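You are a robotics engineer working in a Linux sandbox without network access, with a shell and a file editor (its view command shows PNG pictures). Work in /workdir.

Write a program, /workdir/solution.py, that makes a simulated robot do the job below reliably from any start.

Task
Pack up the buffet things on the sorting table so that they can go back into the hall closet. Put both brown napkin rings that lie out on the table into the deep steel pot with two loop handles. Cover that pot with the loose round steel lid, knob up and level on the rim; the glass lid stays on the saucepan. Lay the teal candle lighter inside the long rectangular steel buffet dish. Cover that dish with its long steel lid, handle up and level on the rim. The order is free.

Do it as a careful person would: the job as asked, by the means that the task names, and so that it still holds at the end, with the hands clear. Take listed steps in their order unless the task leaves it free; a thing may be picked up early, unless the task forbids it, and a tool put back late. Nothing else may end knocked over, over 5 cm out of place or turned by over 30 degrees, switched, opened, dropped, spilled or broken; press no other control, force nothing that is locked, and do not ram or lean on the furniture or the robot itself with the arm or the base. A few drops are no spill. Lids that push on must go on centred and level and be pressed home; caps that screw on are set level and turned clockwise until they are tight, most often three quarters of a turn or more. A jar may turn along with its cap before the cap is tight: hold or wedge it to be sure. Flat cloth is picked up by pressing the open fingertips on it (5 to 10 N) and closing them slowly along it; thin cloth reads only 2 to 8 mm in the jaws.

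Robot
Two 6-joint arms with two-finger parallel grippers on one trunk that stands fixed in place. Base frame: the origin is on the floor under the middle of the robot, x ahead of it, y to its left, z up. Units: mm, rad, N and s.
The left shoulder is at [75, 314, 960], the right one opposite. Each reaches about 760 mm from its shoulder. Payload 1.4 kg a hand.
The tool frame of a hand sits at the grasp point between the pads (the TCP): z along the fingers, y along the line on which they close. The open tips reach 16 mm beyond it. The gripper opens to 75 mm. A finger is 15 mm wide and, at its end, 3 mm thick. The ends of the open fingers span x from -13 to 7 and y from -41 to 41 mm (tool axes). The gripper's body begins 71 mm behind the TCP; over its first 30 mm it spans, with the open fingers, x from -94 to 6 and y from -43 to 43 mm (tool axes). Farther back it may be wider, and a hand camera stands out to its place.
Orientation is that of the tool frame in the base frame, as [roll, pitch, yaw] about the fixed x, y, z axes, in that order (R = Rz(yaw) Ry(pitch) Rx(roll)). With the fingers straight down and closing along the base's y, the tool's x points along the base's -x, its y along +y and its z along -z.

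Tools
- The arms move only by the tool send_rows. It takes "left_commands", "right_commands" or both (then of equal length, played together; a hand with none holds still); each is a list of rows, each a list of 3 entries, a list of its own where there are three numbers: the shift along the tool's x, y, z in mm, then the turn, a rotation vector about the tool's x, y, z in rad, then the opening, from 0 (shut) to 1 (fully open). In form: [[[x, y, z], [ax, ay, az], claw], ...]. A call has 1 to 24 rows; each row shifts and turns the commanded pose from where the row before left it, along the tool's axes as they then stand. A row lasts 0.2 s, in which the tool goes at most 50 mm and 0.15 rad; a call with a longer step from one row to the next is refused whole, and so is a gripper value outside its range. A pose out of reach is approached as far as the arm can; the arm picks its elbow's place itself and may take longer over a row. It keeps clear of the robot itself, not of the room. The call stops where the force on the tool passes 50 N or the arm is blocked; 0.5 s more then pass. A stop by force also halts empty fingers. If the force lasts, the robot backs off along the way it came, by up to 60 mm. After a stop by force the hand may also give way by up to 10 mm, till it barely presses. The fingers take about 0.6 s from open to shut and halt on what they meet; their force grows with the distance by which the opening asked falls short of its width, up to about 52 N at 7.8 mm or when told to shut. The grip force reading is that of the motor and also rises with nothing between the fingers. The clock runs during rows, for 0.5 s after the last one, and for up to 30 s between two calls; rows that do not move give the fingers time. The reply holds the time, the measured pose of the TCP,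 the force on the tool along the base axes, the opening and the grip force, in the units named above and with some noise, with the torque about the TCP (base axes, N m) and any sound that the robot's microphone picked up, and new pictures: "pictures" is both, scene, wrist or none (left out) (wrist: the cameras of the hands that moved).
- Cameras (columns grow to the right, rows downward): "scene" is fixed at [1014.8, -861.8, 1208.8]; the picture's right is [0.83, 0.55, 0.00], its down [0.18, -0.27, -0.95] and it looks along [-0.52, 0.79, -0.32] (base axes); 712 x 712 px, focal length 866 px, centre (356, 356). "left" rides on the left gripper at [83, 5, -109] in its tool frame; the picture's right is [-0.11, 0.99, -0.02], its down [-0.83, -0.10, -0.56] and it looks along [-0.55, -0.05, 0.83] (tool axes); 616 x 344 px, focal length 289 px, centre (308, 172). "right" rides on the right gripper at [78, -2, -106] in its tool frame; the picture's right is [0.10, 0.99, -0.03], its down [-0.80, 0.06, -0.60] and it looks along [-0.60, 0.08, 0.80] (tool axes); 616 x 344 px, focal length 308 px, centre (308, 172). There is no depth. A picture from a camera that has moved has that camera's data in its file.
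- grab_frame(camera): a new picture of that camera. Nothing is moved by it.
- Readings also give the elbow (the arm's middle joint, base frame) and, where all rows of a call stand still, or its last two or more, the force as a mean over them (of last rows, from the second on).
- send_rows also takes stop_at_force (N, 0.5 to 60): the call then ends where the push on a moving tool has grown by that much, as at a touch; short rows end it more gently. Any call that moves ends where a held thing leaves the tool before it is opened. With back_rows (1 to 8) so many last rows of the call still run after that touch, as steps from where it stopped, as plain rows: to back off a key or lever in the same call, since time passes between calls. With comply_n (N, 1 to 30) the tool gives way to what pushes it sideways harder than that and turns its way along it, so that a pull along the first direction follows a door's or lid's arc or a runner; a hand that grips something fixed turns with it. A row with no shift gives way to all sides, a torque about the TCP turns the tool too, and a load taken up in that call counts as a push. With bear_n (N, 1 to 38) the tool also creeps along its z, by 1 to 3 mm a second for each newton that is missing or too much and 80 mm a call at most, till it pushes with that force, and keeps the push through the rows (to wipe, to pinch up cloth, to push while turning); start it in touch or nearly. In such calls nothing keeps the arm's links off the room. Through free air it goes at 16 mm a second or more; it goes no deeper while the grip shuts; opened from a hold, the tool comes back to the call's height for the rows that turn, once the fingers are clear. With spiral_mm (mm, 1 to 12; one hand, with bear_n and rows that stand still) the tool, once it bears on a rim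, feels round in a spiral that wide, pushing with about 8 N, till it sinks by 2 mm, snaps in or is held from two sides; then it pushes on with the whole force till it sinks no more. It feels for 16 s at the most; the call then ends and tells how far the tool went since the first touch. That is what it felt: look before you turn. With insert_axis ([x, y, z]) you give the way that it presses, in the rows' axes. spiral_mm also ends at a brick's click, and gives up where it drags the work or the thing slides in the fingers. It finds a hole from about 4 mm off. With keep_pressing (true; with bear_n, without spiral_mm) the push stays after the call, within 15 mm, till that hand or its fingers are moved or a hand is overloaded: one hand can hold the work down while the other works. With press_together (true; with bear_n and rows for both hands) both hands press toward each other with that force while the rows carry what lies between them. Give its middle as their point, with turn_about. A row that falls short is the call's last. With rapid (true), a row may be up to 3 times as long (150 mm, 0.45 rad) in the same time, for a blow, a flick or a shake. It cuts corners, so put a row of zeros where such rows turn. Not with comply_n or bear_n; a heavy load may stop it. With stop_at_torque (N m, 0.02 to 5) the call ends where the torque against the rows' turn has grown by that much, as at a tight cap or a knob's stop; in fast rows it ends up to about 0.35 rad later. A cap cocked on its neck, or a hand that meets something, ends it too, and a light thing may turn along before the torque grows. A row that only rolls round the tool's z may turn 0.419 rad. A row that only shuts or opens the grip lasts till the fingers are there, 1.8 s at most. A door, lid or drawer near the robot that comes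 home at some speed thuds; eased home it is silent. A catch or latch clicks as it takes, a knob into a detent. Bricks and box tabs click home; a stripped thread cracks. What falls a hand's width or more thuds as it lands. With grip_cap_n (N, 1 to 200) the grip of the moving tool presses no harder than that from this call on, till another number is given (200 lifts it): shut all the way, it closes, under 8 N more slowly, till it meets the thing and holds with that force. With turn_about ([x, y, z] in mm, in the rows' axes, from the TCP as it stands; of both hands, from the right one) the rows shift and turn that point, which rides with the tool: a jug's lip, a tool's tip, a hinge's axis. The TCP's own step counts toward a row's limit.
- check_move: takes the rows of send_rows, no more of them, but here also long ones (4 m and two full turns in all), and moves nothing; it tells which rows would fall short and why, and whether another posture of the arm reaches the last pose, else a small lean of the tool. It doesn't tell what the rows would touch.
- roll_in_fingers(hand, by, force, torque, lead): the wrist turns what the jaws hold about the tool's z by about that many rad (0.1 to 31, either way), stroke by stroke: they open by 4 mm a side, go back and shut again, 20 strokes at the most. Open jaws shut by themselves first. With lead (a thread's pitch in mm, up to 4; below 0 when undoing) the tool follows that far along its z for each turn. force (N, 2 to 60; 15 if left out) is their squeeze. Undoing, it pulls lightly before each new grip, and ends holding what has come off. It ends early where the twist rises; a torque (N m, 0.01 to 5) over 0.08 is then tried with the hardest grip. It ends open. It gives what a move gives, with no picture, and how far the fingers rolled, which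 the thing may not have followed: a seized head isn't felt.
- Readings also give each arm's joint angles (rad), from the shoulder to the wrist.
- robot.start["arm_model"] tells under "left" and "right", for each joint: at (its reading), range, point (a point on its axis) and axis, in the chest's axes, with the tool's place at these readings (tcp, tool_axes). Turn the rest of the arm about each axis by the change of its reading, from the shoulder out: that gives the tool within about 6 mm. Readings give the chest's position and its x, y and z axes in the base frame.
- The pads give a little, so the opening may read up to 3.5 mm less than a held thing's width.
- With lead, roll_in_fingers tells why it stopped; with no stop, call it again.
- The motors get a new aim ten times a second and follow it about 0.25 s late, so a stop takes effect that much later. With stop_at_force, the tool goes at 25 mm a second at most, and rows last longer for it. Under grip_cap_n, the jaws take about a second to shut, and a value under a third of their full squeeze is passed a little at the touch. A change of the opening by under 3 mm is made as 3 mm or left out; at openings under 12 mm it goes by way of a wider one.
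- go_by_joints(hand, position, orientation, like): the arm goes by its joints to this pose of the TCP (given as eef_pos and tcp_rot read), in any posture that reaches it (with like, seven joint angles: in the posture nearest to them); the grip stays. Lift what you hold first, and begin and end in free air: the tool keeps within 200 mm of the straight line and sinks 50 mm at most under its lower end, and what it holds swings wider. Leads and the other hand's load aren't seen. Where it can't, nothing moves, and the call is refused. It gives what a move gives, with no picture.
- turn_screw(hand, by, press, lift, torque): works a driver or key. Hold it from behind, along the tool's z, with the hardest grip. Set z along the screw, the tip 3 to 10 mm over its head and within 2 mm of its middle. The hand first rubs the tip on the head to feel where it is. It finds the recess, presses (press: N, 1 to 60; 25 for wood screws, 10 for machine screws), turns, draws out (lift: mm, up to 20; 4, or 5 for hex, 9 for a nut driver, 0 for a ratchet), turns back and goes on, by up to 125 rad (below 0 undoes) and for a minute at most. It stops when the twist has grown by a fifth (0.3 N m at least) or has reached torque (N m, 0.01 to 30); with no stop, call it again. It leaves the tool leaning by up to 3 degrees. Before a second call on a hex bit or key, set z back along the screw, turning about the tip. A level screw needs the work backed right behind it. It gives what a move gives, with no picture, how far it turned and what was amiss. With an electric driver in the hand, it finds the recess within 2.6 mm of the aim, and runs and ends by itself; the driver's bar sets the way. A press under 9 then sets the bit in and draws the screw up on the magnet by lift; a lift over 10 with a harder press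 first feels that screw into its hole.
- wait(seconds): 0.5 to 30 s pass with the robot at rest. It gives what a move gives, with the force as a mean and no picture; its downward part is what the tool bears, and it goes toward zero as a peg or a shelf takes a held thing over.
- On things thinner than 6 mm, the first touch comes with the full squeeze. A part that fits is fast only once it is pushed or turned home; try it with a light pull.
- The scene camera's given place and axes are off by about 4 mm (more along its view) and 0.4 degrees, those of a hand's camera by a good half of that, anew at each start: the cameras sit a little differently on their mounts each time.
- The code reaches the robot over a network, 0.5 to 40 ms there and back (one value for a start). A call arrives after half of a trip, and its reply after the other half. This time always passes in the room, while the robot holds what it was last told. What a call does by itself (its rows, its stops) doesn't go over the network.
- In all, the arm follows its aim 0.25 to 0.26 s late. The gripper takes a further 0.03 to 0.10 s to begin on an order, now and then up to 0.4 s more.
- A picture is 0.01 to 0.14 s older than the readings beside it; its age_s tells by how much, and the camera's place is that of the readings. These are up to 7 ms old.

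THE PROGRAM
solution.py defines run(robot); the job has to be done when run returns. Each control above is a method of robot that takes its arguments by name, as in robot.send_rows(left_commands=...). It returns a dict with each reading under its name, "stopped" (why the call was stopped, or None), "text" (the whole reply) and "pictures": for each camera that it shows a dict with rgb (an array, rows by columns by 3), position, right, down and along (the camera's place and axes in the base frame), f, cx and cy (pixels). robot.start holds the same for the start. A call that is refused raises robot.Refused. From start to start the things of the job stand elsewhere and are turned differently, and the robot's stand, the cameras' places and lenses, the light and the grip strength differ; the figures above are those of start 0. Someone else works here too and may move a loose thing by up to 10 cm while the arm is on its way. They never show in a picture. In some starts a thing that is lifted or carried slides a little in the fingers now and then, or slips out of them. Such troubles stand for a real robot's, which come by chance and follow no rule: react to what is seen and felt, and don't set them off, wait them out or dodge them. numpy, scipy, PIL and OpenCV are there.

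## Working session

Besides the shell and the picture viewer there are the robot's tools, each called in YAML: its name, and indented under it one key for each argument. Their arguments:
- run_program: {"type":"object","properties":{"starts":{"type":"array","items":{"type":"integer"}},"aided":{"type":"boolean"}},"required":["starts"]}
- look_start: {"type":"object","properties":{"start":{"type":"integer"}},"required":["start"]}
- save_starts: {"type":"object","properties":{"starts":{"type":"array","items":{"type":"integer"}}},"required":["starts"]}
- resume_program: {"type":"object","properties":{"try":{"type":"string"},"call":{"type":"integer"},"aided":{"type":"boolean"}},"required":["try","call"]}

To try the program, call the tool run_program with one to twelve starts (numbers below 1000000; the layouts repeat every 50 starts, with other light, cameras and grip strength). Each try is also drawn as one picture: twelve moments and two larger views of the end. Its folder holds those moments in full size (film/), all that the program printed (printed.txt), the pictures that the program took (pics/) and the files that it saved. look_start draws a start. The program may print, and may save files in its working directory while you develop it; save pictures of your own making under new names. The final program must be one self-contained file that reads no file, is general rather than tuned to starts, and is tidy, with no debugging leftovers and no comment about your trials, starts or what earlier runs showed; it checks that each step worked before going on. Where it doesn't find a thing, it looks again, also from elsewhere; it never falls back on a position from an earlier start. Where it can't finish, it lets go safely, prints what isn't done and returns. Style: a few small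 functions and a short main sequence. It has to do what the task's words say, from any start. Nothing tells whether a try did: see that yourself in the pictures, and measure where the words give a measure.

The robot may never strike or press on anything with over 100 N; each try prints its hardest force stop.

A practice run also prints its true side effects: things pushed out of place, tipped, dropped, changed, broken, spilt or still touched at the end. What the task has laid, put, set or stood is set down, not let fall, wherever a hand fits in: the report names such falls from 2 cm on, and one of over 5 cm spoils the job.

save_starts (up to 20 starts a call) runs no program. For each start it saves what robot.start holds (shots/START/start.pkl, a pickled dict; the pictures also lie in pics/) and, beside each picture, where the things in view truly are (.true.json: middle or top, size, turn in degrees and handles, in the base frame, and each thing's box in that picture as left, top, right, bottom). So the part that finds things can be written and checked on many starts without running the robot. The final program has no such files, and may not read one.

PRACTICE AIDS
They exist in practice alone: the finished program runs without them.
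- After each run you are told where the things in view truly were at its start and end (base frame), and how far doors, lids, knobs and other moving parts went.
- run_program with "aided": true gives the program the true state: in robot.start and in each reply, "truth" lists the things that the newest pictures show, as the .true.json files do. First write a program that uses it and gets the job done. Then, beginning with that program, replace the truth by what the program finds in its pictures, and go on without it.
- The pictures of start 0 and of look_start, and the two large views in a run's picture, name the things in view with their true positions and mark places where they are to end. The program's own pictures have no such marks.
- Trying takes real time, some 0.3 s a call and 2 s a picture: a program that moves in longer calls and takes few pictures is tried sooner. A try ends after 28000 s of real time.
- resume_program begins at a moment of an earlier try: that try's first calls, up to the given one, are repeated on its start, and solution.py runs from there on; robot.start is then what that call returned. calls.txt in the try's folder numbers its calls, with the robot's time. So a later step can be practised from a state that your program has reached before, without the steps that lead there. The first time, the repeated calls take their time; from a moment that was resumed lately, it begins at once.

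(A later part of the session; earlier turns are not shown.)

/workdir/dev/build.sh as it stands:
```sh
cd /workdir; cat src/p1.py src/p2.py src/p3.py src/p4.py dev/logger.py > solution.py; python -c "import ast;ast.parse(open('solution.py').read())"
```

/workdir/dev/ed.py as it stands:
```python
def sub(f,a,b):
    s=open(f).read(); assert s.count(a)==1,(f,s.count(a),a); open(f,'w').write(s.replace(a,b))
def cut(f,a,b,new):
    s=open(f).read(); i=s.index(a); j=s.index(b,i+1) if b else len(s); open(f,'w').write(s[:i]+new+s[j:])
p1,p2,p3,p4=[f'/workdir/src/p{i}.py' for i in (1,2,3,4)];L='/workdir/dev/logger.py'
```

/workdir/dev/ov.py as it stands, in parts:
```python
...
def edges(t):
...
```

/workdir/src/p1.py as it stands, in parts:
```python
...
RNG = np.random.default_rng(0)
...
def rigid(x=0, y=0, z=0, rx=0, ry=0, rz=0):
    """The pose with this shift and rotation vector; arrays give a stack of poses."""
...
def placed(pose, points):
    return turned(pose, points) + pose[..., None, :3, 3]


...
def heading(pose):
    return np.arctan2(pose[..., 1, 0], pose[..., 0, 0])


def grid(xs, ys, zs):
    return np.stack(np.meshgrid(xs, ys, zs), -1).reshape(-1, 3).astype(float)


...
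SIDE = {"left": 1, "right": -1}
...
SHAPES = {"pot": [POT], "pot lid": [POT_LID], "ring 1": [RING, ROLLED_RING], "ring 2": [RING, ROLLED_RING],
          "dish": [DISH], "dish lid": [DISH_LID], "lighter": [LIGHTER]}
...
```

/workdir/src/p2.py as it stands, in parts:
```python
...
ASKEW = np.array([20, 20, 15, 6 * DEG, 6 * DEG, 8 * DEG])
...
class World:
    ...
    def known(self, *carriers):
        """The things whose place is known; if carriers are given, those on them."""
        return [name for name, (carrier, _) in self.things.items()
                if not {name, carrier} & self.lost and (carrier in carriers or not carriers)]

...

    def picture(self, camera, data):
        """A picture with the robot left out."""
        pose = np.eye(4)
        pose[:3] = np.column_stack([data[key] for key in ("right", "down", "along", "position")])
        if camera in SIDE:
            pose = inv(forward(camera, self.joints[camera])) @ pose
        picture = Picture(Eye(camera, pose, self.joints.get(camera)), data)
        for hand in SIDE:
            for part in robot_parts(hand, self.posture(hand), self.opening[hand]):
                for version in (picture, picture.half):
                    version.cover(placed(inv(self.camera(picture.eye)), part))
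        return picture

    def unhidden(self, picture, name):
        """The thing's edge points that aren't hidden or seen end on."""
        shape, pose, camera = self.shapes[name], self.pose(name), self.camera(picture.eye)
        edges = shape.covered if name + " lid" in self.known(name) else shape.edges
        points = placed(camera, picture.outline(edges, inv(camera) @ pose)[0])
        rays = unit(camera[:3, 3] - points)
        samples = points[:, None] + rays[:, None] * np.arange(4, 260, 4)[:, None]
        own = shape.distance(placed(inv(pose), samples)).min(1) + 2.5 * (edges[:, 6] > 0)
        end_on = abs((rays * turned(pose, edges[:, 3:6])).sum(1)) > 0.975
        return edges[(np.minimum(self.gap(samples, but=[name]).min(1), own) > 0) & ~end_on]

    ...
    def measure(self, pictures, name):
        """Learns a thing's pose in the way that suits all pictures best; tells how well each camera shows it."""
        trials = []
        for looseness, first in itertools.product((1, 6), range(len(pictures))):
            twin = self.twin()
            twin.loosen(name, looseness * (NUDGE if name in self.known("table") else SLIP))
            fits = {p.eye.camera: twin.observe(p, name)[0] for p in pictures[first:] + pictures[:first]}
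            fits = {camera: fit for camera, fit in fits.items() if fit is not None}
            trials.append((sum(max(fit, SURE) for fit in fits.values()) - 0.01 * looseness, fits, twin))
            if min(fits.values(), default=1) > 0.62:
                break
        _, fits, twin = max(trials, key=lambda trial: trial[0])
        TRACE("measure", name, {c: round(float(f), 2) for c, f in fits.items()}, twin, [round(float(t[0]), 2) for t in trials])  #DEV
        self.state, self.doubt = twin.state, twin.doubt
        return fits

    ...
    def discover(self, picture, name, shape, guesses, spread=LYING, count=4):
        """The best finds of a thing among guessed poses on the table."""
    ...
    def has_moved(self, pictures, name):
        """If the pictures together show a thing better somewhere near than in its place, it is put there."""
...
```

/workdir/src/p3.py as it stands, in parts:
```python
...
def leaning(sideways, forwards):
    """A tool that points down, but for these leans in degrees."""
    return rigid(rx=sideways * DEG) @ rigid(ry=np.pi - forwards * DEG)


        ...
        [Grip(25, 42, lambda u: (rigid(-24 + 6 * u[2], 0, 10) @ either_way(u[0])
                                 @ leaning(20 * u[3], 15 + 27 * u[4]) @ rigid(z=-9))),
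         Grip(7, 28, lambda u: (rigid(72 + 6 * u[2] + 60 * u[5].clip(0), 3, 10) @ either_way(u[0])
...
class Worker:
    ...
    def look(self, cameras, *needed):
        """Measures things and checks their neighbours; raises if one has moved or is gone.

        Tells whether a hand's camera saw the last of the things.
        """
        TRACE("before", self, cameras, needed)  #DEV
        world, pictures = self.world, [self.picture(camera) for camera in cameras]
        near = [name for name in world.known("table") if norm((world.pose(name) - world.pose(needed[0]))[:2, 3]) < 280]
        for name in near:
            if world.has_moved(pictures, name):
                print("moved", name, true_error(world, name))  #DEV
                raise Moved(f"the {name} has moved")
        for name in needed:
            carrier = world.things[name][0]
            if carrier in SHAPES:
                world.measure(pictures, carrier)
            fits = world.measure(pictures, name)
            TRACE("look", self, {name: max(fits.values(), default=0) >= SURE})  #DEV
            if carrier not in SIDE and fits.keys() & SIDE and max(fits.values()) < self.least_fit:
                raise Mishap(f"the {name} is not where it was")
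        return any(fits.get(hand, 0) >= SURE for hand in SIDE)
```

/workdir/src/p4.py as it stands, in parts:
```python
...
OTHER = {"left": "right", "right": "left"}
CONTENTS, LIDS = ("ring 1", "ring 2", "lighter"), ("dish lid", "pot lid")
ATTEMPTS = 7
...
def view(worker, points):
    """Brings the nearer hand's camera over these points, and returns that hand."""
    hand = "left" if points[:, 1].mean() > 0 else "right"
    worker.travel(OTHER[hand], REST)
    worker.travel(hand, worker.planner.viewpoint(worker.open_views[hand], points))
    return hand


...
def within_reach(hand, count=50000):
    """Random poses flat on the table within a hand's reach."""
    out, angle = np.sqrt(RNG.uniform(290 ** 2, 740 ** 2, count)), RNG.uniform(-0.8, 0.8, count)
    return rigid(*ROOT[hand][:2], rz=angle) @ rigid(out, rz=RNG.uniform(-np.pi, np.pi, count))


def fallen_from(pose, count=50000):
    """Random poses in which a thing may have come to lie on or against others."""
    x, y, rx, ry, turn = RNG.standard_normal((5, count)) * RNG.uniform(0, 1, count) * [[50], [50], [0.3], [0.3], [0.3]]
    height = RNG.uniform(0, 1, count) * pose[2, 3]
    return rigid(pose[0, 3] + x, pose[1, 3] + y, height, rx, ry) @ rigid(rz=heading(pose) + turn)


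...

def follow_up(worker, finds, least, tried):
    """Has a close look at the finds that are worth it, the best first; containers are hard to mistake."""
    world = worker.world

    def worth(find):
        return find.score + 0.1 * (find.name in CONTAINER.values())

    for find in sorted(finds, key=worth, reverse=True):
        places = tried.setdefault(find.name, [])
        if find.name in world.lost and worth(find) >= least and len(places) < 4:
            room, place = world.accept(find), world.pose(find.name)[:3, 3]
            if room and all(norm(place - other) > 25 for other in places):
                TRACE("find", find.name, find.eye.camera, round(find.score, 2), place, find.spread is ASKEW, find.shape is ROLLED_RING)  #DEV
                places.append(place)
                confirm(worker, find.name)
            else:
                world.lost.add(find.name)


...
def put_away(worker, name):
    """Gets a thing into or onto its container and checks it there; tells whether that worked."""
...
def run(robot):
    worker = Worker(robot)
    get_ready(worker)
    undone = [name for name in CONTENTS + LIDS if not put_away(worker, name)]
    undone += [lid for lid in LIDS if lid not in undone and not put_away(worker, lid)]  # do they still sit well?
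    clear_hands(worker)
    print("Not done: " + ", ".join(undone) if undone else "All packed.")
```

View /workdir/dev/m1.png

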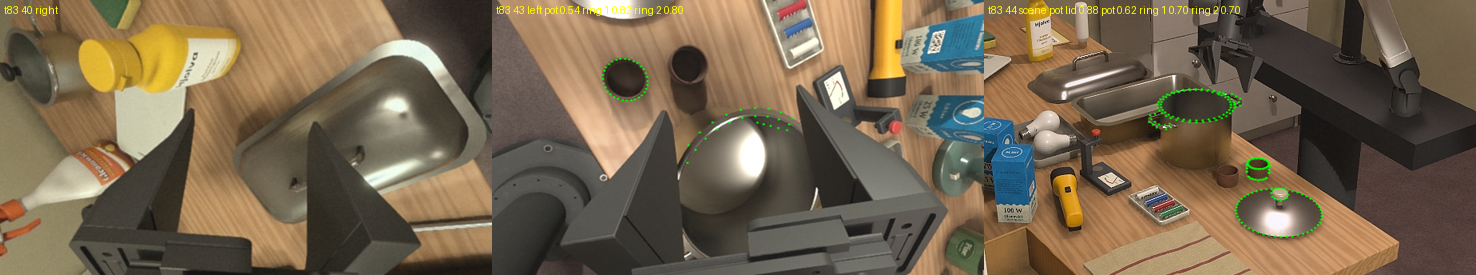

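```bash
cd /workdir/dev && python - <<'EOF'
from ed import *
sub(p2,'''    def picture(self, camera, data):''','''    def is_double(self, name):
        """Whether a ring has been taken for the other one."""
        alike = [other for other in self.known() if other != name and SHAPES[other] == SHAPES[name]]
        return any(norm((self.pose(name) - self.pose(other))[:3, 3]) < 15 for other in alike)

    def is_covered(self, name):
        return name + " lid" in self.known(name)

    def picture(self, camera, data):''')
sub(p2,'''shape.covered if name + " lid" in self.known(name) else''','''shape.covered if self.is_covered(name) else''')
sub(p2,'''            trials.append((sum(''','''            if twin.is_double(name):
                fits, twin = dict.fromkeys(fits, 0), self
            trials.append((sum(''')
sub(p3,"            if world.has_moved(pictures, name):","            if not world.is_covered(name) and world.has_moved(pictures, name):")
sub(p3,"@ leaning(20 * u[3], 15 + 27 * u[4]) @ rigid(z=-9))),","@ leaning(20 * u[3], 15 + 27 * u[4]) @ rigid(z=-8))),")
cut(p4,"def fallen_from(","def follow_up(",'''def fallen_from(pose, askew, count=50000):
    """Random poses in which a thing may have come to lie: flat on the table, or askew on other things."""
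    x, y, rx, ry, turn = RNG.standard_normal((5, count)) * RNG.uniform(0, 1, count) * [[50], [50], [0.3], [0.3], [0.3]]
    height, rx, ry = askew * np.array([RNG.uniform(0, 1, count) * pose[2, 3], rx, ry])
    return rigid(pose[0, 3] + x, pose[1, 3] + y, height, rx, ry) @ rigid(rz=heading(pose) + turn)


def sightings(worker):
    """Finds of the lost things, picture by picture: where they left a hand, from afar, then along the table."""
    world = worker.world

    def scan(picture, *areas):
        return [find for guesses in areas for name in sorted(world.lost)
                for shape in SHAPES[name][:1 + (name in worker.left_at or worker.surveys > 1)]
                for find in world.discover(picture, name, shape, guesses)]

    for name in sorted(world.lost & set(worker.left_at)):
        pose = inv(world.pose("table")) @ worker.left_at[name]
        under = world.pose("table") @ rigid(*pose[:2, 3], rz=heading(pose))
        hand = view(worker, placed(under, 1.3 * world.shapes[name].edges[::5, :3]))
        picture = worker.picture(hand)
        yield scan(picture, fallen_from(pose, askew=False), within_reach(hand))
        if name in world.lost and "ring" not in name:
            yield world.discover(picture, name, SHAPES[name][0], fallen_from(pose, askew=True), ASKEW, 8)
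    yield scan(worker.picture("scene"), *map(within_reach, SIDE))
    for y in np.array([100, 280, 460, -100, -280, -460]) + RNG.uniform(-50, 50):
        hand = view(worker, placed(world.pose("table"), grid([400, 560, 720], [y - 130, y, y + 130], 0)))
        yield scan(worker.picture(hand), within_reach(hand))


''')
sub(p4,'CONTENTS, LIDS = ("ring 1", "ring 2", "lighter"), ("dish lid", "pot lid")','CONTENTS, LIDS = ["ring 1", "ring 2", "lighter"], ["dish lid", "pot lid"]')
sub(p4,'''    undone = [name for name in CONTENTS + LIDS if not put_away(worker, name)]
''','''    left_over = [name for name in CONTENTS if not put_away(worker, name)]
    undone = [name for name in left_over + LIDS if not put_away(worker, name)]
''')
EOF
sh build.sh; awk 'length>120' ../src/*.py | grep -v '#DEV'; cat fin.py | head -30; python fin.py '022*'
```

```text
"""last true pose of rings and lighter relative to their containers; hardest forces; plan costs"""
import sys,pickle,glob,re,numpy as np
for run in sorted(glob.glob('/workdir/runs/'+sys.argv[1])):
    LOG,EV=pickle.load(open(run+'/log.pkl','rb'));T={};F=0
    for k,(n,kw,r) in enumerate(LOG):
        N={}
        for t in r.get('truth') or []:
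            if 'centre' in t: N.setdefault(t['name'],[]).append(t)
        if len(N.get('napkin ring',[]))==1: del N['napkin ring']
        T.update(N)
        if n=='send_rows': F=max(F,*(np.linalg.norm(r[h+'_contact_force']) for h in('left','right')))
    o=[]
    for a,b in(('napkin ring','cooking pot'),('candle lighter','buffet dish')):
        for t in T.get(a,[]): o.append('%s/%d'%(np.int32(np.subtract(t['centre'],T[b][0]['centre'])),t['tilt']))
    tr=open(run+'/trace.txt').read()
    print(run[-12:],*o,'lid tilts',[T[n][0]['tilt'] for n in('pot lid','buffet dish lid') if n in T],'F %.0f'%F,'transfer',max(map(float,re.findall(r'transfer .* ([\d.]+)',tr))),'route',max(map(float,re.findall(r'route \w+ ([\d.]+)',tr))))
022_start134 [ -6 -44 -42]/180 [ 18  19 -42]/0 [ -6 -21 -19]/0 lid tilts [0, 0] F 15 transfer 37.1 route 5.2
/022_start34 [  9  39 -42]/180 [ -7 -23 -42]/0 [-11 -42 -19]/0 lid tilts [0, 0] F 17 transfer 36.3 route 4.8
/022_start80 [ -9 -28 -42]/180 [-20  34 -42]/0 [-12 -30 -18]/0 lid tilts [2, 0] F 15 transfer 35.2 route 5.7
/022_start81 [ 18  16 -43]/0 [-44   1 -43]/0 [ -7 -23 -19]/0 lid tilts [0, 0] F 16 transfer 43.8 route 4.0
/022_start82 [-21 -33 -42]/180 [ -6  33 -42]/0 [ -5 -19 -19]/0 lid tilts [2, 0] F 15 transfer 89.1 route 4.1
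/022_start83 [-65 144 -46]/180 [  7 135 -46]/0 [ -9   7 -19]/0 lid tilts [3, 0] F 16 transfer 1008.5 route 1.1
/022_start86 [-13  18 -42]/180 [ 12 -39 -42]/0 [ -7 -19 -19]/0 lid tilts [0, 0] F 14 transfer 34.8 route 7.7
/022_start87 [ 32  -5 -42]/180 [-25  15 -42]/0 [-15 -13 -18]/0 lid tilts [0, 0] F 15 transfer 39.6 route 3.1
/022_start88 [-40  -3 -43]/180 [ 20  -2 -43]/0 [-12 -11 -19]/0 lid tilts [2, 0] F 18 transfer 544.0 route 3.2
/022_start89 [  4  21 -44]/180 [-42 -17 -44]/0 [  3 -11 -19]/0 lid tilts [3, 0] F 15 transfer 34.7 route 5.3
```

run_program:
  starts: [83,133,150,151,152,155,156,158,160,168]
  aided: true

```text
start 83: the program ran to its end; ended at 475 s after 270 calls; force stops 0; side effects: none; picture: runs/023_start83/film.png
truly, at the start (base frame, mm): napkin ring middle [461.0, 279.0, 814.0], turned 102.0 degrees; napkin ring middle [533.0, 270.0, 814.0], turned -75.0 degrees; pot lid middle [514.0, 419.0, 825.0], turned 122.0 degrees; cooking pot middle [525.0, 133.0, 860.0], turned 4.0 degrees; candle lighter middle [523.0, -203.0, 809.0], turned 173.0 degrees; buffet dish lid middle [549.0, -359.0, 838.0], turned -174.0 degrees; buffet dish middle [548.0, -66.0, 832.0], turned 2.0 degrees; lighter safety catch middle [554.0, -220.0, 822.0], slid to 0.0 (shut 0.0, open 8.0); lighter trigger middle [561.0, -200.0, 809.0], slid to -0.0 (shut 0.0, open 8.0); tube bulb middle [470.0, -584.0, 869.0], turned 82.0 degrees; battery middle [699.0, 317.0, 810.0], turned -85.0 degrees; battery middle [701.0, 291.0, 810.0], turned -85.0 degrees; battery middle [704.0, 265.0, 810.0], turned -85.0 degrees; small tray middle [702.0, 277.0, 805.0], turned -85.0 degrees; battery middle [706.0, 236.0, 810.0], turned -85.0 degrees;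 junior shampoo bottle middle [609.0, -570.0, 897.0], turned -163.0 degrees
truly, at the end (base frame, mm): pot lid middle [527.0, 133.0, 946.0], turned 141.0 degrees; cooking pot middle [526.0, 134.0, 860.0], turned 4.0 degrees; buffet dish lid middle [546.0, -66.0, 903.0], turned -178.0 degrees; buffet dish middle [548.0, -66.0, 832.0], turned 2.0 degrees; tube bulb middle [470.0, -584.0, 869.0], turned 82.0 degrees; junior shampoo bottle flip lid middle [608.0, -569.0, 999.0], turned to -0.0 degrees (shut 0.0, open 150.0)
truly, parts that move: lighter safety catch slides from 0 (shut) to 8 (open) mm: 0 at the start, 0 to 0 on the way, 0 at the end; lighter trigger slides from 0 (shut) to 8 (open) mm: -0 at the start, -0 to -0 on the way, -0 at the end; junior shampoo bottle flip lid turns from 0 (shut) to 150 (open) degrees: -0 at the start, -0 to -0 on the way, -0 at the end; battery tester button slides from 0 (shut) to 8 (open) mm: -0 at the start, -0 to -0 on the way, -0 at the end; flashlight switch slides from 0 (shut) to 12 (open) mm: 0 at the start, 0 to 0 on the way, 0 at the end; twenty-five watt bulb carton lid turns from 0 (shut) to 160 (open) degrees: 0.8 at the start, 0.8 to 0.8 on the way, 0.8 at the end; table lamp switch slides from 0 (shut) to 14 (open) mm: 0 at the start, 0 to 0 on the way, 0 at the end
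[270] All packed.
[270] cpu 103 mem 474

start 133: the program ran to its end; ended at 465 s after 269 calls; force stops 0; side effects: none; picture: runs/023_start133/film.png
truly, at the start (base frame, mm): napkin ring middle [461.0, 279.0, 814.0], turned 102.0 degrees; napkin ring middle [533.0, 270.0, 814.0], turned -75.0 degrees; pot lid middle [514.0, 419.0, 825.0], turned 122.0 degrees; cooking pot middle [525.0, 133.0, 860.0], turned 4.0 degrees; candle lighter middle [523.0, -203.0, 809.0], turned 173.0 degrees; buffet dish lid middle [549.0, -359.0, 838.0], turned -174.0 degrees; buffet dish middle [548.0, -66.0, 832.0], turned 2.0 degrees; lighter safety catch middle [554.0, -220.0, 822.0], slid to 0.0 (shut 0.0, open 8.0); lighter trigger middle [561.0, -200.0, 809.0], slid to -0.0 (shut 0.0, open 8.0); tube bulb middle [470.0, -584.0, 869.0], turned 82.0 degrees; junior shampoo bottle middle [609.0, -570.0, 897.0], turned -163.0 degrees; junior shampoo bottle flip lid middle [608.0, -569.0, 999.0], turned to -0.0 degrees (shut 0.0, open 150.0); sticky label middle [525.0, -689.0, 802.0], turned -88.0 degrees; forty-five watt bulb middle [791.0, -124.0, 825.0], turned -177.0 degrees
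truly, at the end (base frame, mm): pot lid middle [528.0, 134.0, 947.0], turned 130.0 degrees; cooking pot middle [528.0, 135.0, 860.0], turned 4.0 degrees; buffet dish lid middle [547.0, -66.0, 903.0], turned -178.0 degrees; buffet dish middle [548.0, -66.0, 832.0], turned 2.0 degrees; tube bulb middle [470.0, -584.0, 869.0], turned 82.0 degrees; junior shampoo bottle flip lid middle [608.0, -569.0, 999.0], turned to -0.0 degrees (shut 0.0, open 150.0)
truly, parts that move: lighter safety catch slides from 0 (shut) to 8 (open) mm: 0 at the start, 0 to 0 on the way, 0 at the end; lighter trigger slides from 0 (shut) to 8 (open) mm: -0 at the start, -0 to -0 on the way, -0 at the end; junior shampoo bottle flip lid turns from 0 (shut) to 150 (open) degrees: -0 at the start, -0 to -0 on the way, -0 at the end; battery tester button slides from 0 (shut) to 8 (open) mm: -0 at the start, -0 to -0 on the way, -0 at the end; meter pointer turns from 0 (shut) to 70 (open) degrees: 0 at the start, 0 to 0 on the way, 0 at the end; flashlight switch slides from 0 (shut) to 12 (open) mm: 0 at the start, 0 to 0 on the way, 0 at the end; twenty-five watt bulb carton lid turns from 0 (shut) to 160 (open) degrees: 0.8 at the start, 0.8 to 0.8 on the way, 0.8 at the end
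[269] All packed.
[269] cpu 105 mem 496

start 150: the program ran to its end; ended at 533 s after 294 calls; force stops 0; side effects: none; picture: runs/023_start150/film.png
truly, at the start (base frame, mm): napkin ring middle [576.0, 296.0, 810.0], turned 83.0 degrees; napkin ring middle [659.0, 303.0, 810.0], turned 1.0 degrees; pot lid middle [552.0, 515.0, 823.0], turned 128.0 degrees; cooking pot middle [555.0, 147.0, 858.0], turned 6.0 degrees; candle lighter middle [600.0, -219.0, 807.0], turned -172.0 degrees; buffet dish lid middle [596.0, -387.0, 835.0], turned -166.0 degrees; buffet dish middle [604.0, -58.0, 829.0], turned 4.0 degrees; lighter safety catch middle [635.0, -228.0, 819.0], slid to 0.0 (shut 0.0, open 8.0); lighter trigger middle [636.0, -206.0, 806.0], slid to -0.0 (shut 0.0, open 8.0); medicine bottle middle [645.0, -566.0, 865.0], turned -89.0 degrees; lid middle [645.0, -566.0, 926.0], turned -89.0 degrees
truly, at the end (base frame, mm): pot lid middle [556.0, 146.0, 944.0], turned 28.0 degrees; cooking pot middle [555.0, 147.0, 858.0], turned 6.0 degrees; buffet dish lid middle [605.0, -55.0, 900.0], turned -176.0 degrees; buffet dish middle [604.0, -58.0, 829.0], turned 4.0 degrees
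truly, parts that move: lighter safety catch slides from 0 (shut) to 8 (open) mm: 0 at the start, 0 to 0 on the way, 0 at the end; lighter trigger slides from 0 (shut) to 8 (open) mm: -0 at the start, -0 to -0 on the way, -0 at the end; battery tester button slides from 0 (shut) to 8 (open) mm: -0 at the start, -0 to -0 on the way, -0 at the end; flashlight switch slides from 0 (shut) to 12 (open) mm: 0 at the start, 0 to 0 on the way, 0 at the end; twenty-five watt bulb carton lid turns from 0 (shut) to 160 (open) degrees: 0.8 at the start, 0.8 to 0.8 on the way, 0.8 at the end
[146] moved lighter  true-est [-0.7 -0.6 -0.7] yaw -0.5 tilt 0/0.0
[294] All packed.
[294] cpu 120 mem 505

start 151: the program ran to its end; ended at 471 s after 273 calls; force stops 0; side effects: none; picture: runs/023_start151/film.png
truly, at the start (base frame, mm): napkin ring middle [510.0, 285.0, 804.0], turned -88.0 degrees; napkin ring middle [637.0, 329.0, 804.0], turned -174.0 degrees; pot lid middle [489.0, 442.0, 816.0], turned 54.0 degrees; cooking pot middle [509.0, 116.0, 851.0], turned -163.0 degrees; candle lighter middle [580.0, -213.0, 800.0], turned -1.0 degrees; buffet dish top [545.0, -64.0, 794.0], turned 2.0 degrees; buffet dish lid middle [508.0, -456.0, 829.0], turned -77.0 degrees; buffet dish middle [545.0, -64.0, 823.0], turned 2.0 degrees; lighter trigger middle [543.0, -221.0, 800.0], slid to -0.0 (shut 0.0, open 8.0); battery middle [739.0, 321.0, 801.0], turned -83.0 degrees; lid middle [707.0, -462.0, 920.0], turned 93.0 degrees; medicine bottle middle [707.0, -462.0, 858.0], turned 93.0 degrees; battery middle [742.0, 295.0, 801.0], turned -83.0 degrees; battery middle [745.0, 269.0, 801.0], turned -83.0 degrees; small tray middle [744.0, 281.0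, 796.0], turned -83.0 degrees; battery middle [748.0, 243.0, 801.0], turned -83.0 degrees
truly, at the end (base frame, mm): pot lid middle [509.0, 116.0, 937.0], turned -68.0 degrees; cooking pot middle [509.0, 117.0, 851.0], turned -163.0 degrees; buffet dish lid middle [544.0, -64.0, 894.0], turned 2.0 degrees; buffet dish middle [545.0, -64.0, 823.0], turned 2.0 degrees
truly, parts that move: lighter trigger slides from 0 (shut) to 8 (open) mm: -0 at the start, -0 to -0 on the way, -0 at the end; battery tester button slides from 0 (shut) to 8 (open) mm: -0 at the start, -0 to -0 on the way, -0 at the end; meter pointer turns from 0 (shut) to 70 (open) degrees: 0 at the start, 0 to 0 on the way, 0 at the end; lighter safety catch slides from 0 (shut) to 8 (open) mm: 0 at the start, 0 to 0 on the way, 0 at the end; kitchen scale tare button slides from 0 (shut) to 2 (open) mm: -0 at the start, -0 to -0 on the way, -0 at the end; flashlight switch slides from 0 (shut) to 12 (open) mm: 0 at the start, 0 to 0 on the way, 0 at the end
[273] All packed.
[273] cpu 105 mem 490

start 152: the program ran to its end; ended at 624 s after 348 calls; force stops 0; side effects: none; picture: runs/023_start152/film.png
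truly, at the start (base frame, mm): napkin ring middle [521.0, 232.0, 818.0], turned 51.0 degrees; napkin ring middle [592.0, 255.0, 818.0], turned 91.0 degrees; pot lid middle [592.0, 421.0, 830.0], turned 94.0 degrees; cooking pot middle [531.0, 108.0, 865.0], turned -2.0 degrees; candle lighter middle [532.0, -227.0, 814.0], turned 162.0 degrees; buffet dish lid middle [509.0, -457.0, 842.0], turned 74.0 degrees; buffet dish middle [524.0, -90.0, 836.0], turned -5.0 degrees; lighter safety catch middle [559.0, -250.0, 826.0], slid to 0.0 (shut 0.0, open 8.0); lighter trigger middle [569.0, -231.0, 814.0], slid to -0.0 (shut 0.0, open 8.0); battery middle [737.0, 271.0, 815.0], turned -95.0 degrees; battery middle [734.0, 243.0, 815.0], turned -95.0 degrees; battery middle [732.0, 216.0, 815.0], turned -95.0 degrees; small tray middle [733.0, 228.0, 810.0], turned -95.0 degrees; battery middle [730.0, 189.0, 815.0], turned -95.0 degrees; medicine bottle middle [754.0, -377.0, 872.0], turned -151.0 degrees; lid middle [754.0, -377.0, 933.0], turned -151.0 degrees
truly, at the end (base frame, mm): pot lid middle [532.0, 107.0, 952.0], turned 33.0 degrees; cooking pot middle [531.0, 108.0, 865.0], turned -2.0 degrees; buffet dish lid middle [523.0, -90.0, 907.0], turned 175.0 degrees; buffet dish middle [524.0, -90.0, 836.0], turned -5.0 degrees
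truly, parts that move: lighter safety catch slides from 0 (shut) to 8 (open) mm: 0 at the start, 0 to 0 on the way, 0 at the end; lighter trigger slides from 0 (shut) to 8 (open) mm: -0 at the start, -0 to -0 on the way, -0 at the end; battery tester button slides from 0 (shut) to 8 (open) mm: -0 at the start, -0 to -0 on the way, -0 at the end; flashlight switch slides from 0 (shut) to 12 (open) mm: 0 at the start, 0 to 0 on the way, 0 at the end; meter pointer turns from 0 (shut) to 70 (open) degrees: 0 at the start, 0 to 0 on the way, 0 at the end; spray bottle trigger turns from 0 (shut) to 20 (open) degrees: -0 at the start, -0 to -0 on the way, -0 at the end; kitchen scale tare button slides from 0 (shut) to 2 (open) mm: -0 at the start, -0 to -0 on the way, -0 at the end; hundred watt bulb carton lid turns from 0 (shut) to 160 (open) degrees: 0.8 at the start, 0.8 to 0.8 on the way, 0.8 at the end
[58] ring 1: the ring 1 is not where it was
[93] ring 1: the ring 1 can't be found
[159] ring 2: the ring 2 is not between the fingers
[348] All packed.
[348] cpu 146 mem 495

start 155: the program ran to its end; ended at 418 s after 255 calls; force stops 0; side effects: none; picture: runs/023_start155/film.png
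truly, at the start (base frame, mm): napkin ring middle [568.0, 336.0, 814.0], turned -74.0 degrees; napkin ring middle [699.0, 249.0, 814.0], turned 36.0 degrees; pot lid middle [564.0, 491.0, 826.0], turned 91.0 degrees; cooking pot middle [515.0, 176.0, 861.0], turned 64.0 degrees; candle lighter middle [570.0, -264.0, 810.0], turned -5.0 degrees; buffet dish lid middle [592.0, -401.0, 838.0], turned -174.0 degrees; buffet dish middle [593.0, -92.0, 832.0], turned -1.0 degrees; lighter trigger middle [533.0, -269.0, 810.0], slid to -0.0 (shut 0.0, open 8.0); lighter safety catch middle [539.0, -248.0, 822.0], slid to 0.0 (shut 0.0, open 8.0); medicine bottle middle [514.0, -601.0, 868.0], turned 165.0 degrees; lid middle [514.0, -601.0, 929.0], turned 165.0 degrees
truly, at the end (base frame, mm): pot lid middle [515.0, 176.0, 948.0], turned 61.0 degrees; cooking pot middle [516.0, 176.0, 861.0], turned 64.0 degrees; buffet dish lid middle [590.0, -91.0, 903.0], turned 179.0 degrees; buffet dish middle [592.0, -92.0, 832.0], turned -1.0 degrees; lid middle [514.0, -601.0, 929.0], turned 165.0 degrees; medicine bottle middle [514.0, -601.0, 868.0], turned 165.0 degrees
truly, parts that move: lighter trigger slides from 0 (shut) to 8 (open) mm: -0 at the start, -0 to -0 on the way, -0 at the end; lighter safety catch slides from 0 (shut) to 8 (open) mm: 0 at the start, 0 to 0 on the way, 0 at the end; battery tester button slides from 0 (shut) to 8 (open) mm: -0 at the start, -0 to -0 on the way, -0 at the end; flashlight switch slides from 0 (shut) to 12 (open) mm: 0 at the start, 0 to 0 on the way, 0 at the end; meter pointer turns from 0 (shut) to 70 (open) degrees: 0 at the start, 0 to 0 on the way, 0 at the end; kitchen scale tare button slides from 0 (shut) to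 2 (open) mm: -0 at the start, -0 to -0 on the way, -0 at the end
[255] All packed.
[255] cpu 94 mem 508

start 156: the program ran to its end; ended at 465 s after 270 calls; force stops 0; side effects: none; picture: runs/023_start156/film.png
truly, at the start (base frame, mm): 
truly, at the end (base frame, mm): pot lid middle [562.0, 62.0, 939.0], turned -108.0 degrees; cooking pot middle [562.0, 62.0, 853.0], turned -16.0 degrees; buffet dish lid middle [583.0, -155.0, 895.0], turned 177.0 degrees; buffet dish middle [582.0, -155.0, 824.0], turned -3.0 degrees
truly, parts that move: meter pointer turns from 0 (shut) to 70 (open) degrees: 0 at the start, 0 to 0 on the way, 0 at the end; battery tester button slides from 0 (shut) to 8 (open) mm: -0 at the start, -0 to -0 on the way, -0 at the end; flashlight switch slides from 0 (shut) to 12 (open) mm: 0 at the start, 0 to 0 on the way, 0 at the end; lighter safety catch slides from 0 (shut) to 8 (open) mm: 0 at the start, 0 to 0 on the way, 0 at the end; lighter trigger slides from 0 (shut) to 8 (open) mm: -0 at the start, -0 to -0 on the way, -0 at the end; kitchen scale tare button slides from 0 (shut) to 2 (open) mm: -0 at the start, -0 to -0 on the way, -0 at the end
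[270] All packed.
[270] cpu 104 mem 510

start 158: the program ran to its end; ended at 492 s after 276 calls; force stops 0; side effects: none; picture: runs/023_start158/film.png
truly, at the start (base frame, mm): 
truly, at the end (base frame, mm): pot lid middle [493.0, 81.0, 953.0], turned -145.0 degrees; cooking pot middle [493.0, 82.0, 866.0], turned -8.0 degrees; buffet dish lid middle [527.0, -106.0, 909.0], turned 180.0 degrees; buffet dish middle [527.0, -105.0, 838.0], turned 0.0 degrees
truly, parts that move: battery tester button slides from 0 (shut) to 8 (open) mm: -0 at the start, -0 to -0 on the way, -0 at the end; flashlight switch slides from 0 (shut) to 12 (open) mm: 0 at the start, 0 to 0 on the way, 0 at the end; lighter safety catch slides from 0 (shut) to 8 (open) mm: 0 at the start, 0 to 0 on the way, 0 at the end; lighter trigger slides from 0 (shut) to 8 (open) mm: -0 at the start, -0 to -0 on the way, -0 at the end; meter pointer turns from 0 (shut) to 70 (open) degrees: 0 at the start, 0 to 0 on the way, 0 at the end; cream cleanser flip lid turns from 0 (shut) to 150 (open) degrees: -0 at the start, -0 to -0 on the way, -0 at the end; kitchen scale tare button slides from 0 (shut) to 2 (open) mm: -0 at the start, -0 to -0 on the way, -0 at the end
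[276] All packed.
[276] cpu 108 mem 483

start 160: the program ran to its end; ended at 470 s after 272 calls; force stops 0; side effects: none; picture: runs/023_start160/film.png
truly, at the start (base frame, mm): 
truly, at the end (base frame, mm): pot lid middle [543.0, 83.0, 941.0], turned -151.0 degrees; cooking pot middle [543.0, 83.0, 855.0], turned 8.0 degrees; buffet dish lid middle [560.0, -119.0, 898.0], turned 176.0 degrees; buffet dish middle [562.0, -119.0, 827.0], turned -4.0 degrees
truly, parts that move: meter pointer turns from 0 (shut) to 70 (open) degrees: 0 at the start, 0 to 0 on the way, 0 at the end; battery tester button slides from 0 (shut) to 8 (open) mm: -0 at the start, -0 to -0 on the way, -0 at the end; lighter safety catch slides from 0 (shut) to 8 (open) mm: 0 at the start, 0 to 0 on the way, 0 at the end; lighter trigger slides from 0 (shut) to 8 (open) mm: -0 at the start, -0 to -0 on the way, -0 at the end; flashlight switch slides from 0 (shut) to 12 (open) mm: 0 at the start, 0 to 0 on the way, 0 at the end; kitchen scale tare button slides from 0 (shut) to 2 (open) mm: -0 at the start, -0 to -0 on the way, -0 at the end; hundred watt bulb carton lid turns from 0 (shut) to 160 (open) degrees: 0.8 at the start, 0.8 to 0.8 on the way, 0.8 at the end
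[272] All packed.
[272] cpu 102 mem 482

start 168: the program ran to its end; ended at 515 s after 287 calls; force stops 0; side effects: none; picture: runs/023_start168/film.png
truly, at the start (base frame, mm): napkin ring middle [496.0, 183.0, 815.0], turned -19.0 degrees; napkin ring middle [677.0, 204.0, 815.0], turned -13.0 degrees; pot lid middle [566.0, 392.0, 826.0], turned -55.0 degrees; cooking pot middle [571.0, 53.0, 861.0], turned -13.0 degrees; candle lighter middle [619.0, -285.0, 810.0], turned 7.0 degrees; buffet dish lid middle [561.0, -435.0, 838.0], turned -11.0 degrees; buffet dish middle [586.0, -129.0, 832.0], turned -1.0 degrees; lighter safety catch middle [585.0, -276.0, 822.0], slid to 0.0 (shut 0.0, open 8.0); lighter trigger middle [584.0, -297.0, 810.0], slid to -0.0 (shut 0.0, open 8.0); box of gauze pads middle [476.0, -631.0, 852.0], turned -19.0 degrees; forty-five watt bulb middle [838.0, -220.0, 826.0], turned 177.0 degrees
truly, at the end (base frame, mm): pot lid middle [571.0, 52.0, 948.0], turned -43.0 degrees; cooking pot middle [571.0, 53.0, 861.0], turned -14.0 degrees; buffet dish lid middle [583.0, -129.0, 903.0], turned 0.0 degrees; buffet dish middle [586.0, -129.0, 832.0], turned -1.0 degrees; box of gauze pads middle [476.0, -631.0, 852.0], turned -19.0 degrees
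truly, parts that move: lighter safety catch slides from 0 (shut) to 8 (open) mm: 0 at the start, 0 to 0 on the way, 0 at the end; lighter trigger slides from 0 (shut) to 8 (open) mm: -0 at the start, -0 to -0 on the way, -0 at the end; battery tester button slides from 0 (shut) to 8 (open) mm: -0 at the start, -0 to -0 on the way, -0 at the end; meter pointer turns from 0 (shut) to 70 (open) degrees: 0 at the start, 0 to 0 on the way, 0 at the end; kitchen scale tare button slides from 0 (shut) to 2 (open) mm: -0 at the start, -0 to -0 on the way, -0 at the end; spray bottle trigger turns from 0 (shut) to 20 (open) degrees: -0 at the start, -0 to -0 on the way, -0 at the end; twenty-five watt bulb carton lid turns from 0 (shut) to 160 (open) degrees: 0.8 at the start, 0.8 to 0.8 on the way, 0.8 at the end; flashlight switch slides from 0 (shut) to 12 (open) mm: 0 at the start, 0 to 0 on the way, 0 at the end
[137] moved dish lid  true-est [ 5.8  2.1 -3.8] yaw 0.1 tilt 0/0.0
[287] All packed.
[287] cpu 113 mem 503
```

```bash
cd /workdir && cp -r src src_v6 2>/dev/null; ls; ls runs | tail -20; cat dev/final.sh; wc -l src/*.py
```

```text
dev
pics
runs
shots
solution.py
src
src_v1
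src_v2
src_v3
src_v4
src_v5
src_v6
start0
022_start134
022_start34
022_start80
022_start81
022_start82
022_start83
022_start86
022_start87
022_start88
022_start89
023_start133
023_start150
023_start151
023_start152
023_start155
023_start156
023_start158
023_start160
023_start168
023_start83
cd /workdir; cat src/p1.py src/p2.py src/p3.py src/p4.py | grep -v '#DEV$' > solution.py; python -c "import solution"; rm -rf __pycache__
  237 src/p1.py
  407 src/p2.py
  319 src/p3.py
  272 src/p4.py
 1235 total
```

```bash
cd /workdir && cat src/p4.py
```

```text
# ---------------------------------------------------------------- the job

OTHER = {"left": "right", "right": "left"}
CONTENTS, LIDS = ["ring 1", "ring 2", "lighter"], ["dish lid", "pot lid"]
ATTEMPTS = 7
HANDLED = np.array([2, 2, 2, 2 * DEG, 2 * DEG, 2 * DEG])


def view(worker, points):
    """Brings the nearer hand's camera over these points, and returns that hand."""
    hand = "left" if points[:, 1].mean() > 0 else "right"
    worker.travel(OTHER[hand], REST)
    worker.travel(hand, worker.planner.viewpoint(worker.open_views[hand], points))
    return hand


def confirm(worker, name):
    """Has a close look at a thing; it counts as lost unless it shows."""
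    world, points = worker.world, worker.world.shapes[name].edges[::7, :3]
    for _ in range(3):
        hand = view(worker, placed(world.pose(name), np.vstack([points, points * [-1, -1, 1]])))
        try:
            if worker.look([hand, "scene"], name):
                worker.planner.note_free(placed(world.pose(name), world.shapes[name].edges[:, :3]))
                return
        except Moved:
            continue
        except Mishap:
            break
    world.lost.add(name)


def within_reach(hand, count=50000):
    """Random poses flat on the table within a hand's reach."""
    out, angle = np.sqrt(RNG.uniform(290 ** 2, 740 ** 2, count)), RNG.uniform(-0.8, 0.8, count)
    return rigid(*ROOT[hand][:2], rz=angle) @ rigid(out, rz=RNG.uniform(-np.pi, np.pi, count))


def fallen_from(pose, askew, count=50000):
    """Random poses in which a thing may have come to lie: flat on the table, or askew on other things."""
    x, y, rx, ry, turn = RNG.standard_normal((5, count)) * RNG.uniform(0, 1, count) * [[50], [50], [0.3], [0.3], [0.3]]
    height, rx, ry = askew * np.array([RNG.uniform(0, 1, count) * pose[2, 3], rx, ry])
    return rigid(pose[0, 3] + x, pose[1, 3] + y, height, rx, ry) @ rigid(rz=heading(pose) + turn)


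def sightings(worker):
    """Finds of the lost things, picture by picture: where they left a hand, from afar, then along the table."""
    world = worker.world

    def scan(picture, *areas):
        return [find for guesses in areas for name in sorted(world.lost)
                for shape in SHAPES[name][:1 + (name in worker.left_at or worker.surveys > 1)]
                for find in world.discover(picture, name, shape, guesses)]

    for name in sorted(world.lost & set(worker.left_at)):
        pose = inv(world.pose("table")) @ worker.left_at[name]
        under = world.pose("table") @ rigid(*pose[:2, 3], rz=heading(pose))
        hand = view(worker, placed(under, 1.3 * world.shapes[name].edges[::5, :3]))
        picture = worker.picture(hand)
        yield scan(picture, fallen_from(pose, askew=False), within_reach(hand))
        if name in world.lost and "ring" not in name:
            yield world.discover(picture, name, SHAPES[name][0], fallen_from(pose, askew=True), ASKEW, 8)
    yield scan(worker.picture("scene"), *map(within_reach, SIDE))
    for y in np.array([100, 280, 460, -100, -280, -460]) + RNG.uniform(-50, 50):
        hand = view(worker, placed(world.pose("table"), grid([400, 560, 720], [y - 130, y, y + 130], 0)))
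        yield scan(worker.picture(hand), within_reach(hand))


def follow_up(worker, finds, least, tried):
    """Has a close look at the finds that are worth it, the best first; containers are hard to mistake."""
    world = worker.world

    def worth(find):
        return find.score + 0.1 * (find.name in CONTAINER.values())

    for find in sorted(finds, key=worth, reverse=True):
        places = tried.setdefault(find.name, [])
        if find.name in world.lost and worth(find) >= least and len(places) < 4:
            room, place = world.accept(find), world.pose(find.name)[:3, 3]
            if room and all(norm(place - other) > 25 for other in places):
                TRACE("find", find.name, find.eye.camera, round(find.score, 2), place, find.spread is ASKEW, find.shape is ROLLED_RING)  #DEV
                places.append(place)
                confirm(worker, find.name)
            else:
                world.lost.add(find.name)


def survey(worker):
    """Looks for the lost things; plain finds are followed up at once, faint ones last."""
    finds, tried = [], {}
    worker.surveys += 1
    for new in sightings(worker):
        finds += new
        follow_up(worker, new, PLAIN, tried)
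        if not worker.world.lost:
            return
    follow_up(worker, finds, FAINT, tried)
    for hand in SIDE if worker.world.lost else ():
        worker.world.loosen(hand, 0.3 * JOINT_ERROR)


def locate(worker, name):
    """Makes sure where a thing and its container are."""
    world, container = worker.world, CONTAINER[name]
    if not world.lost & {name, container}:
        if norm((world.pose(name) - world.pose(container))[:2, 3]) > 90:
            confirm(worker, container)
        confirm(worker, name)
    if world.lost & {name, container}:
        survey(worker)
    for missing in world.lost & {name, container}:
        raise Mishap(f"the {missing} can't be found")


def is_in_place(world, name, slack):
    """Whether a thing lies inside its container, or a lid centred and level on the rim."""
    container = world.shapes[CONTAINER[name]]
    pose, rim = inv(world.pose(CONTAINER[name])) @ world.pose(name), container.edges[0, 2]
    TRACE("placed", name, np.round(pose[:3, 3], 1), "tilt %.1f yaw %.1f" % (np.arccos(min(1, pose[2, 2])) / DEG, heading(pose) / DEG))  #DEV
    if "lid" not in name:
        points = placed(pose, world.shapes[name].edges[:, :3])
        return points[:, 2].max() < rim - 10 and container.ground_distance(points.mean(0)) < -5
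    faults = [norm(pose[:2, 3]) / 5.5, abs(pose[2, 3] - rim) / 6, norm(pose[:2, 2]) / (2.9 * DEG),
              abs(pose[1, 0]) / (2 * DEG) if name == "dish lid" else 0]
    return max(faults) < slack


def pick(worker, hand, name):
    """Comes down on a thing, with a look at each stage, grips it and lifts it."""
    world, (grip, tool) = worker.world, worker.planner.grip(hand, name)

    def above(height):
        return rigid(z=height) @ world.pose(name) @ tool

    x, y, _ = world.pose(CONTAINER[name])[:3, 3] - ROOT[OTHER[hand]]
    worker.travel(OTHER[hand], WATCHING + [np.arctan2(y, x), 0, 0, 0, 0, 0])
    worker.claw[hand] = grip.opening
    worker.travel(hand, inverse(hand, above(30))[0], short_by=60)
    worker.look([hand, OTHER[hand], "scene"], name)
    worker.travel(hand, inverse(hand, above(30))[0], stride=18)
    worker.look([hand, "scene"], name)
    worker.reach(hand, above(22), within=3)
    worker.reach(hand, above(0), within=2.5)
    worker.look([hand, "scene"], name)
    worker.taken_from = world.pose(name)
    world.put(name, hand, world.pose(name), HANDLED * (1 if "lid" in name else 3))
    worker.set_claw(hand, 0)
    if abs(world.opening[hand] - grip.width) > 8:
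        let_go(worker, hand, name, "table", worker.taken_from)
        raise Mishap(f"the {name} was not gripped properly")
    worker.rise(hand, 35)
    worker.look([hand, OTHER[hand], "scene"], CONTAINER[name], name)


def centre_pot_lid(worker, hand, above):
    """Dips one side of the lid's skirt into the pot, slides it up to the wall and levels the lid."""
    rim = rigid(*worker.world.pose("pot")[:3, 3], rz=worker.world.posture(hand)[0]) @ rigid(0, 80, 122)

    def tipped(aside, height, tilt):
        return rim @ rigid(0, aside, height, rx=-tilt * DEG) @ inv(rim) @ above(-4)

    worker.reach(hand, tipped(-4, 12, 6), within=3)
    worker.reach(hand, tipped(-4, -2, 6))
    worker.reach(hand, tipped(3, -3, 6), stride=3)
    worker.reach(hand, tipped(4, -3, 0), stride=5)


def let_go(worker, hand, name, carrier, pose):
    """Opens the hand round a thing that has come to rest at about this pose."""
    worker.relax(hand)
    worker.left_at[name] = rigid(z=15) @ pose
    worker.world.put(name, carrier, pose, HANDLED * ([3, 3, 1, 1, 1, 1] if "lid" in name else [5, 5, 1, 1, 1, 4]))
    worker.set_claw(hand, worker.world.opening[hand] + (32 if "lid" in name else 14))


def put_down(worker, hand, name):
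    """Carries the held thing over its container, looks at both and sets it down."""
    world, container, cameras = worker.world, CONTAINER[name], [hand, OTHER[hand], "scene"]
    level = HANDLING[world.shapes[name]].level

    def above(height):
        return rigid(z=level + height) @ world.pose(container) @ seat @ inv(world.pose(name)) @ world.pose(hand)

    seat = worker.planner.seat(hand, name)
    depth = world.shapes[container].edges[0, 2] - level - seat[2, 3]
    worker.travel(hand, inverse(hand, above(22))[0], stride=25, short_by=max(depth, 30))
    worker.look(cameras, container, name)
    seat = worker.planner.seat(hand, name)
    worker.travel(hand, inverse(hand, above(22))[0], stride=12)
    if "lid" in name:
        worker.look(cameras, container, name)
    if name == "pot lid":
        centre_pot_lid(worker, hand, above)
    else:
        worker.reach(hand, above(12), within=2.5 if "lid" in name else 6)
        worker.reach(hand, above(-2))
    if (world.pose(hand) - above(0))[2, 3] > 18:
        raise Mishap(f"the {name} was held up on its way down")
    world.loosen(container, 1.5 * NUDGE)
    let_go(worker, hand, name, container, world.pose(container) @ rigid(*seat[:2, 3], level, rz=heading(seat)))


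def withdraw(worker, hand):
    """Sets a held thing back where it was taken from, and takes the hand clear."""
    world = worker.world
    for name in world.known(hand):
        tool = worker.taken_from @ inv(world.pose(name)) @ world.pose(hand)
        worker.travel(hand, inverse(hand, rigid(z=25) @ tool)[0], stride=20)
        worker.reach(hand, rigid(z=-2) @ tool, within=4)
        let_go(worker, hand, name, "table", worker.taken_from)
    if world.pose(hand)[2, 3] < world.pose("table")[2, 3] + 190:
        worker.rise(hand, 35)
    worker.travel(hand, REST)
    worker.set_claw(hand, OPEN)


def clear_hands(worker):
    for hand in sorted(SIDE, key=worker.claw.get):
        for _ in range(3):
            with reporting("Drawing back"):
                withdraw(worker, hand)
                break


def carry(worker, name):
    """Takes a thing to its container; once it is held, a neighbour that moves only changes the way."""
    world = worker.world
    hand = "left" if (world.pose(name) + world.pose(CONTAINER[name]))[1, 3] > 0 else "right"
    with contextlib.suppress(Moved):
        pick(worker, hand, name)
    for _ in range(4):
        with contextlib.suppress(Moved):
            if name in world.known(hand):
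                put_down(worker, hand, name)


def put_away(worker, name):
    """Gets a thing into or onto its container and checks it there; tells whether that worked."""
    world = worker.world
    for attempt in range(ATTEMPTS + 1):
        worker.least_fit = FAINT - 0.03 * attempt
        with reporting(name):
            locate(worker, name)
            if is_in_place(world, name, slack=1 if attempt < 3 else 1.4):
                world.put(name, CONTAINER[name], world.pose(name), HANDLED)
                return True
            if attempt < ATTEMPTS:
                carry(worker, name)
        clear_hands(worker)
    return False


def get_ready(worker):
    """Lifts the hands and finds the things."""
    for hand in SIDE:
        with reporting("Lifting a hand"):
            worker.follow(hand, [inverse(hand, rigid(-30, 0, 120) @ worker.world.pose(hand))[0], REST], 36)
    while worker.world.lost and worker.surveys < 3:
        with reporting("Looking round"):
            survey(worker)


def run(robot):
    worker = Worker(robot)
    get_ready(worker)
    left_over = [name for name in CONTENTS if not put_away(worker, name)]
    undone = [name for name in left_over + LIDS if not put_away(worker, name)]
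    undone += [lid for lid in LIDS if lid not in undone and not put_away(worker, lid)]  # do they still sit well?
    clear_hands(worker)
    print("Not done: " + ", ".join(undone) if undone else "All packed.")
```

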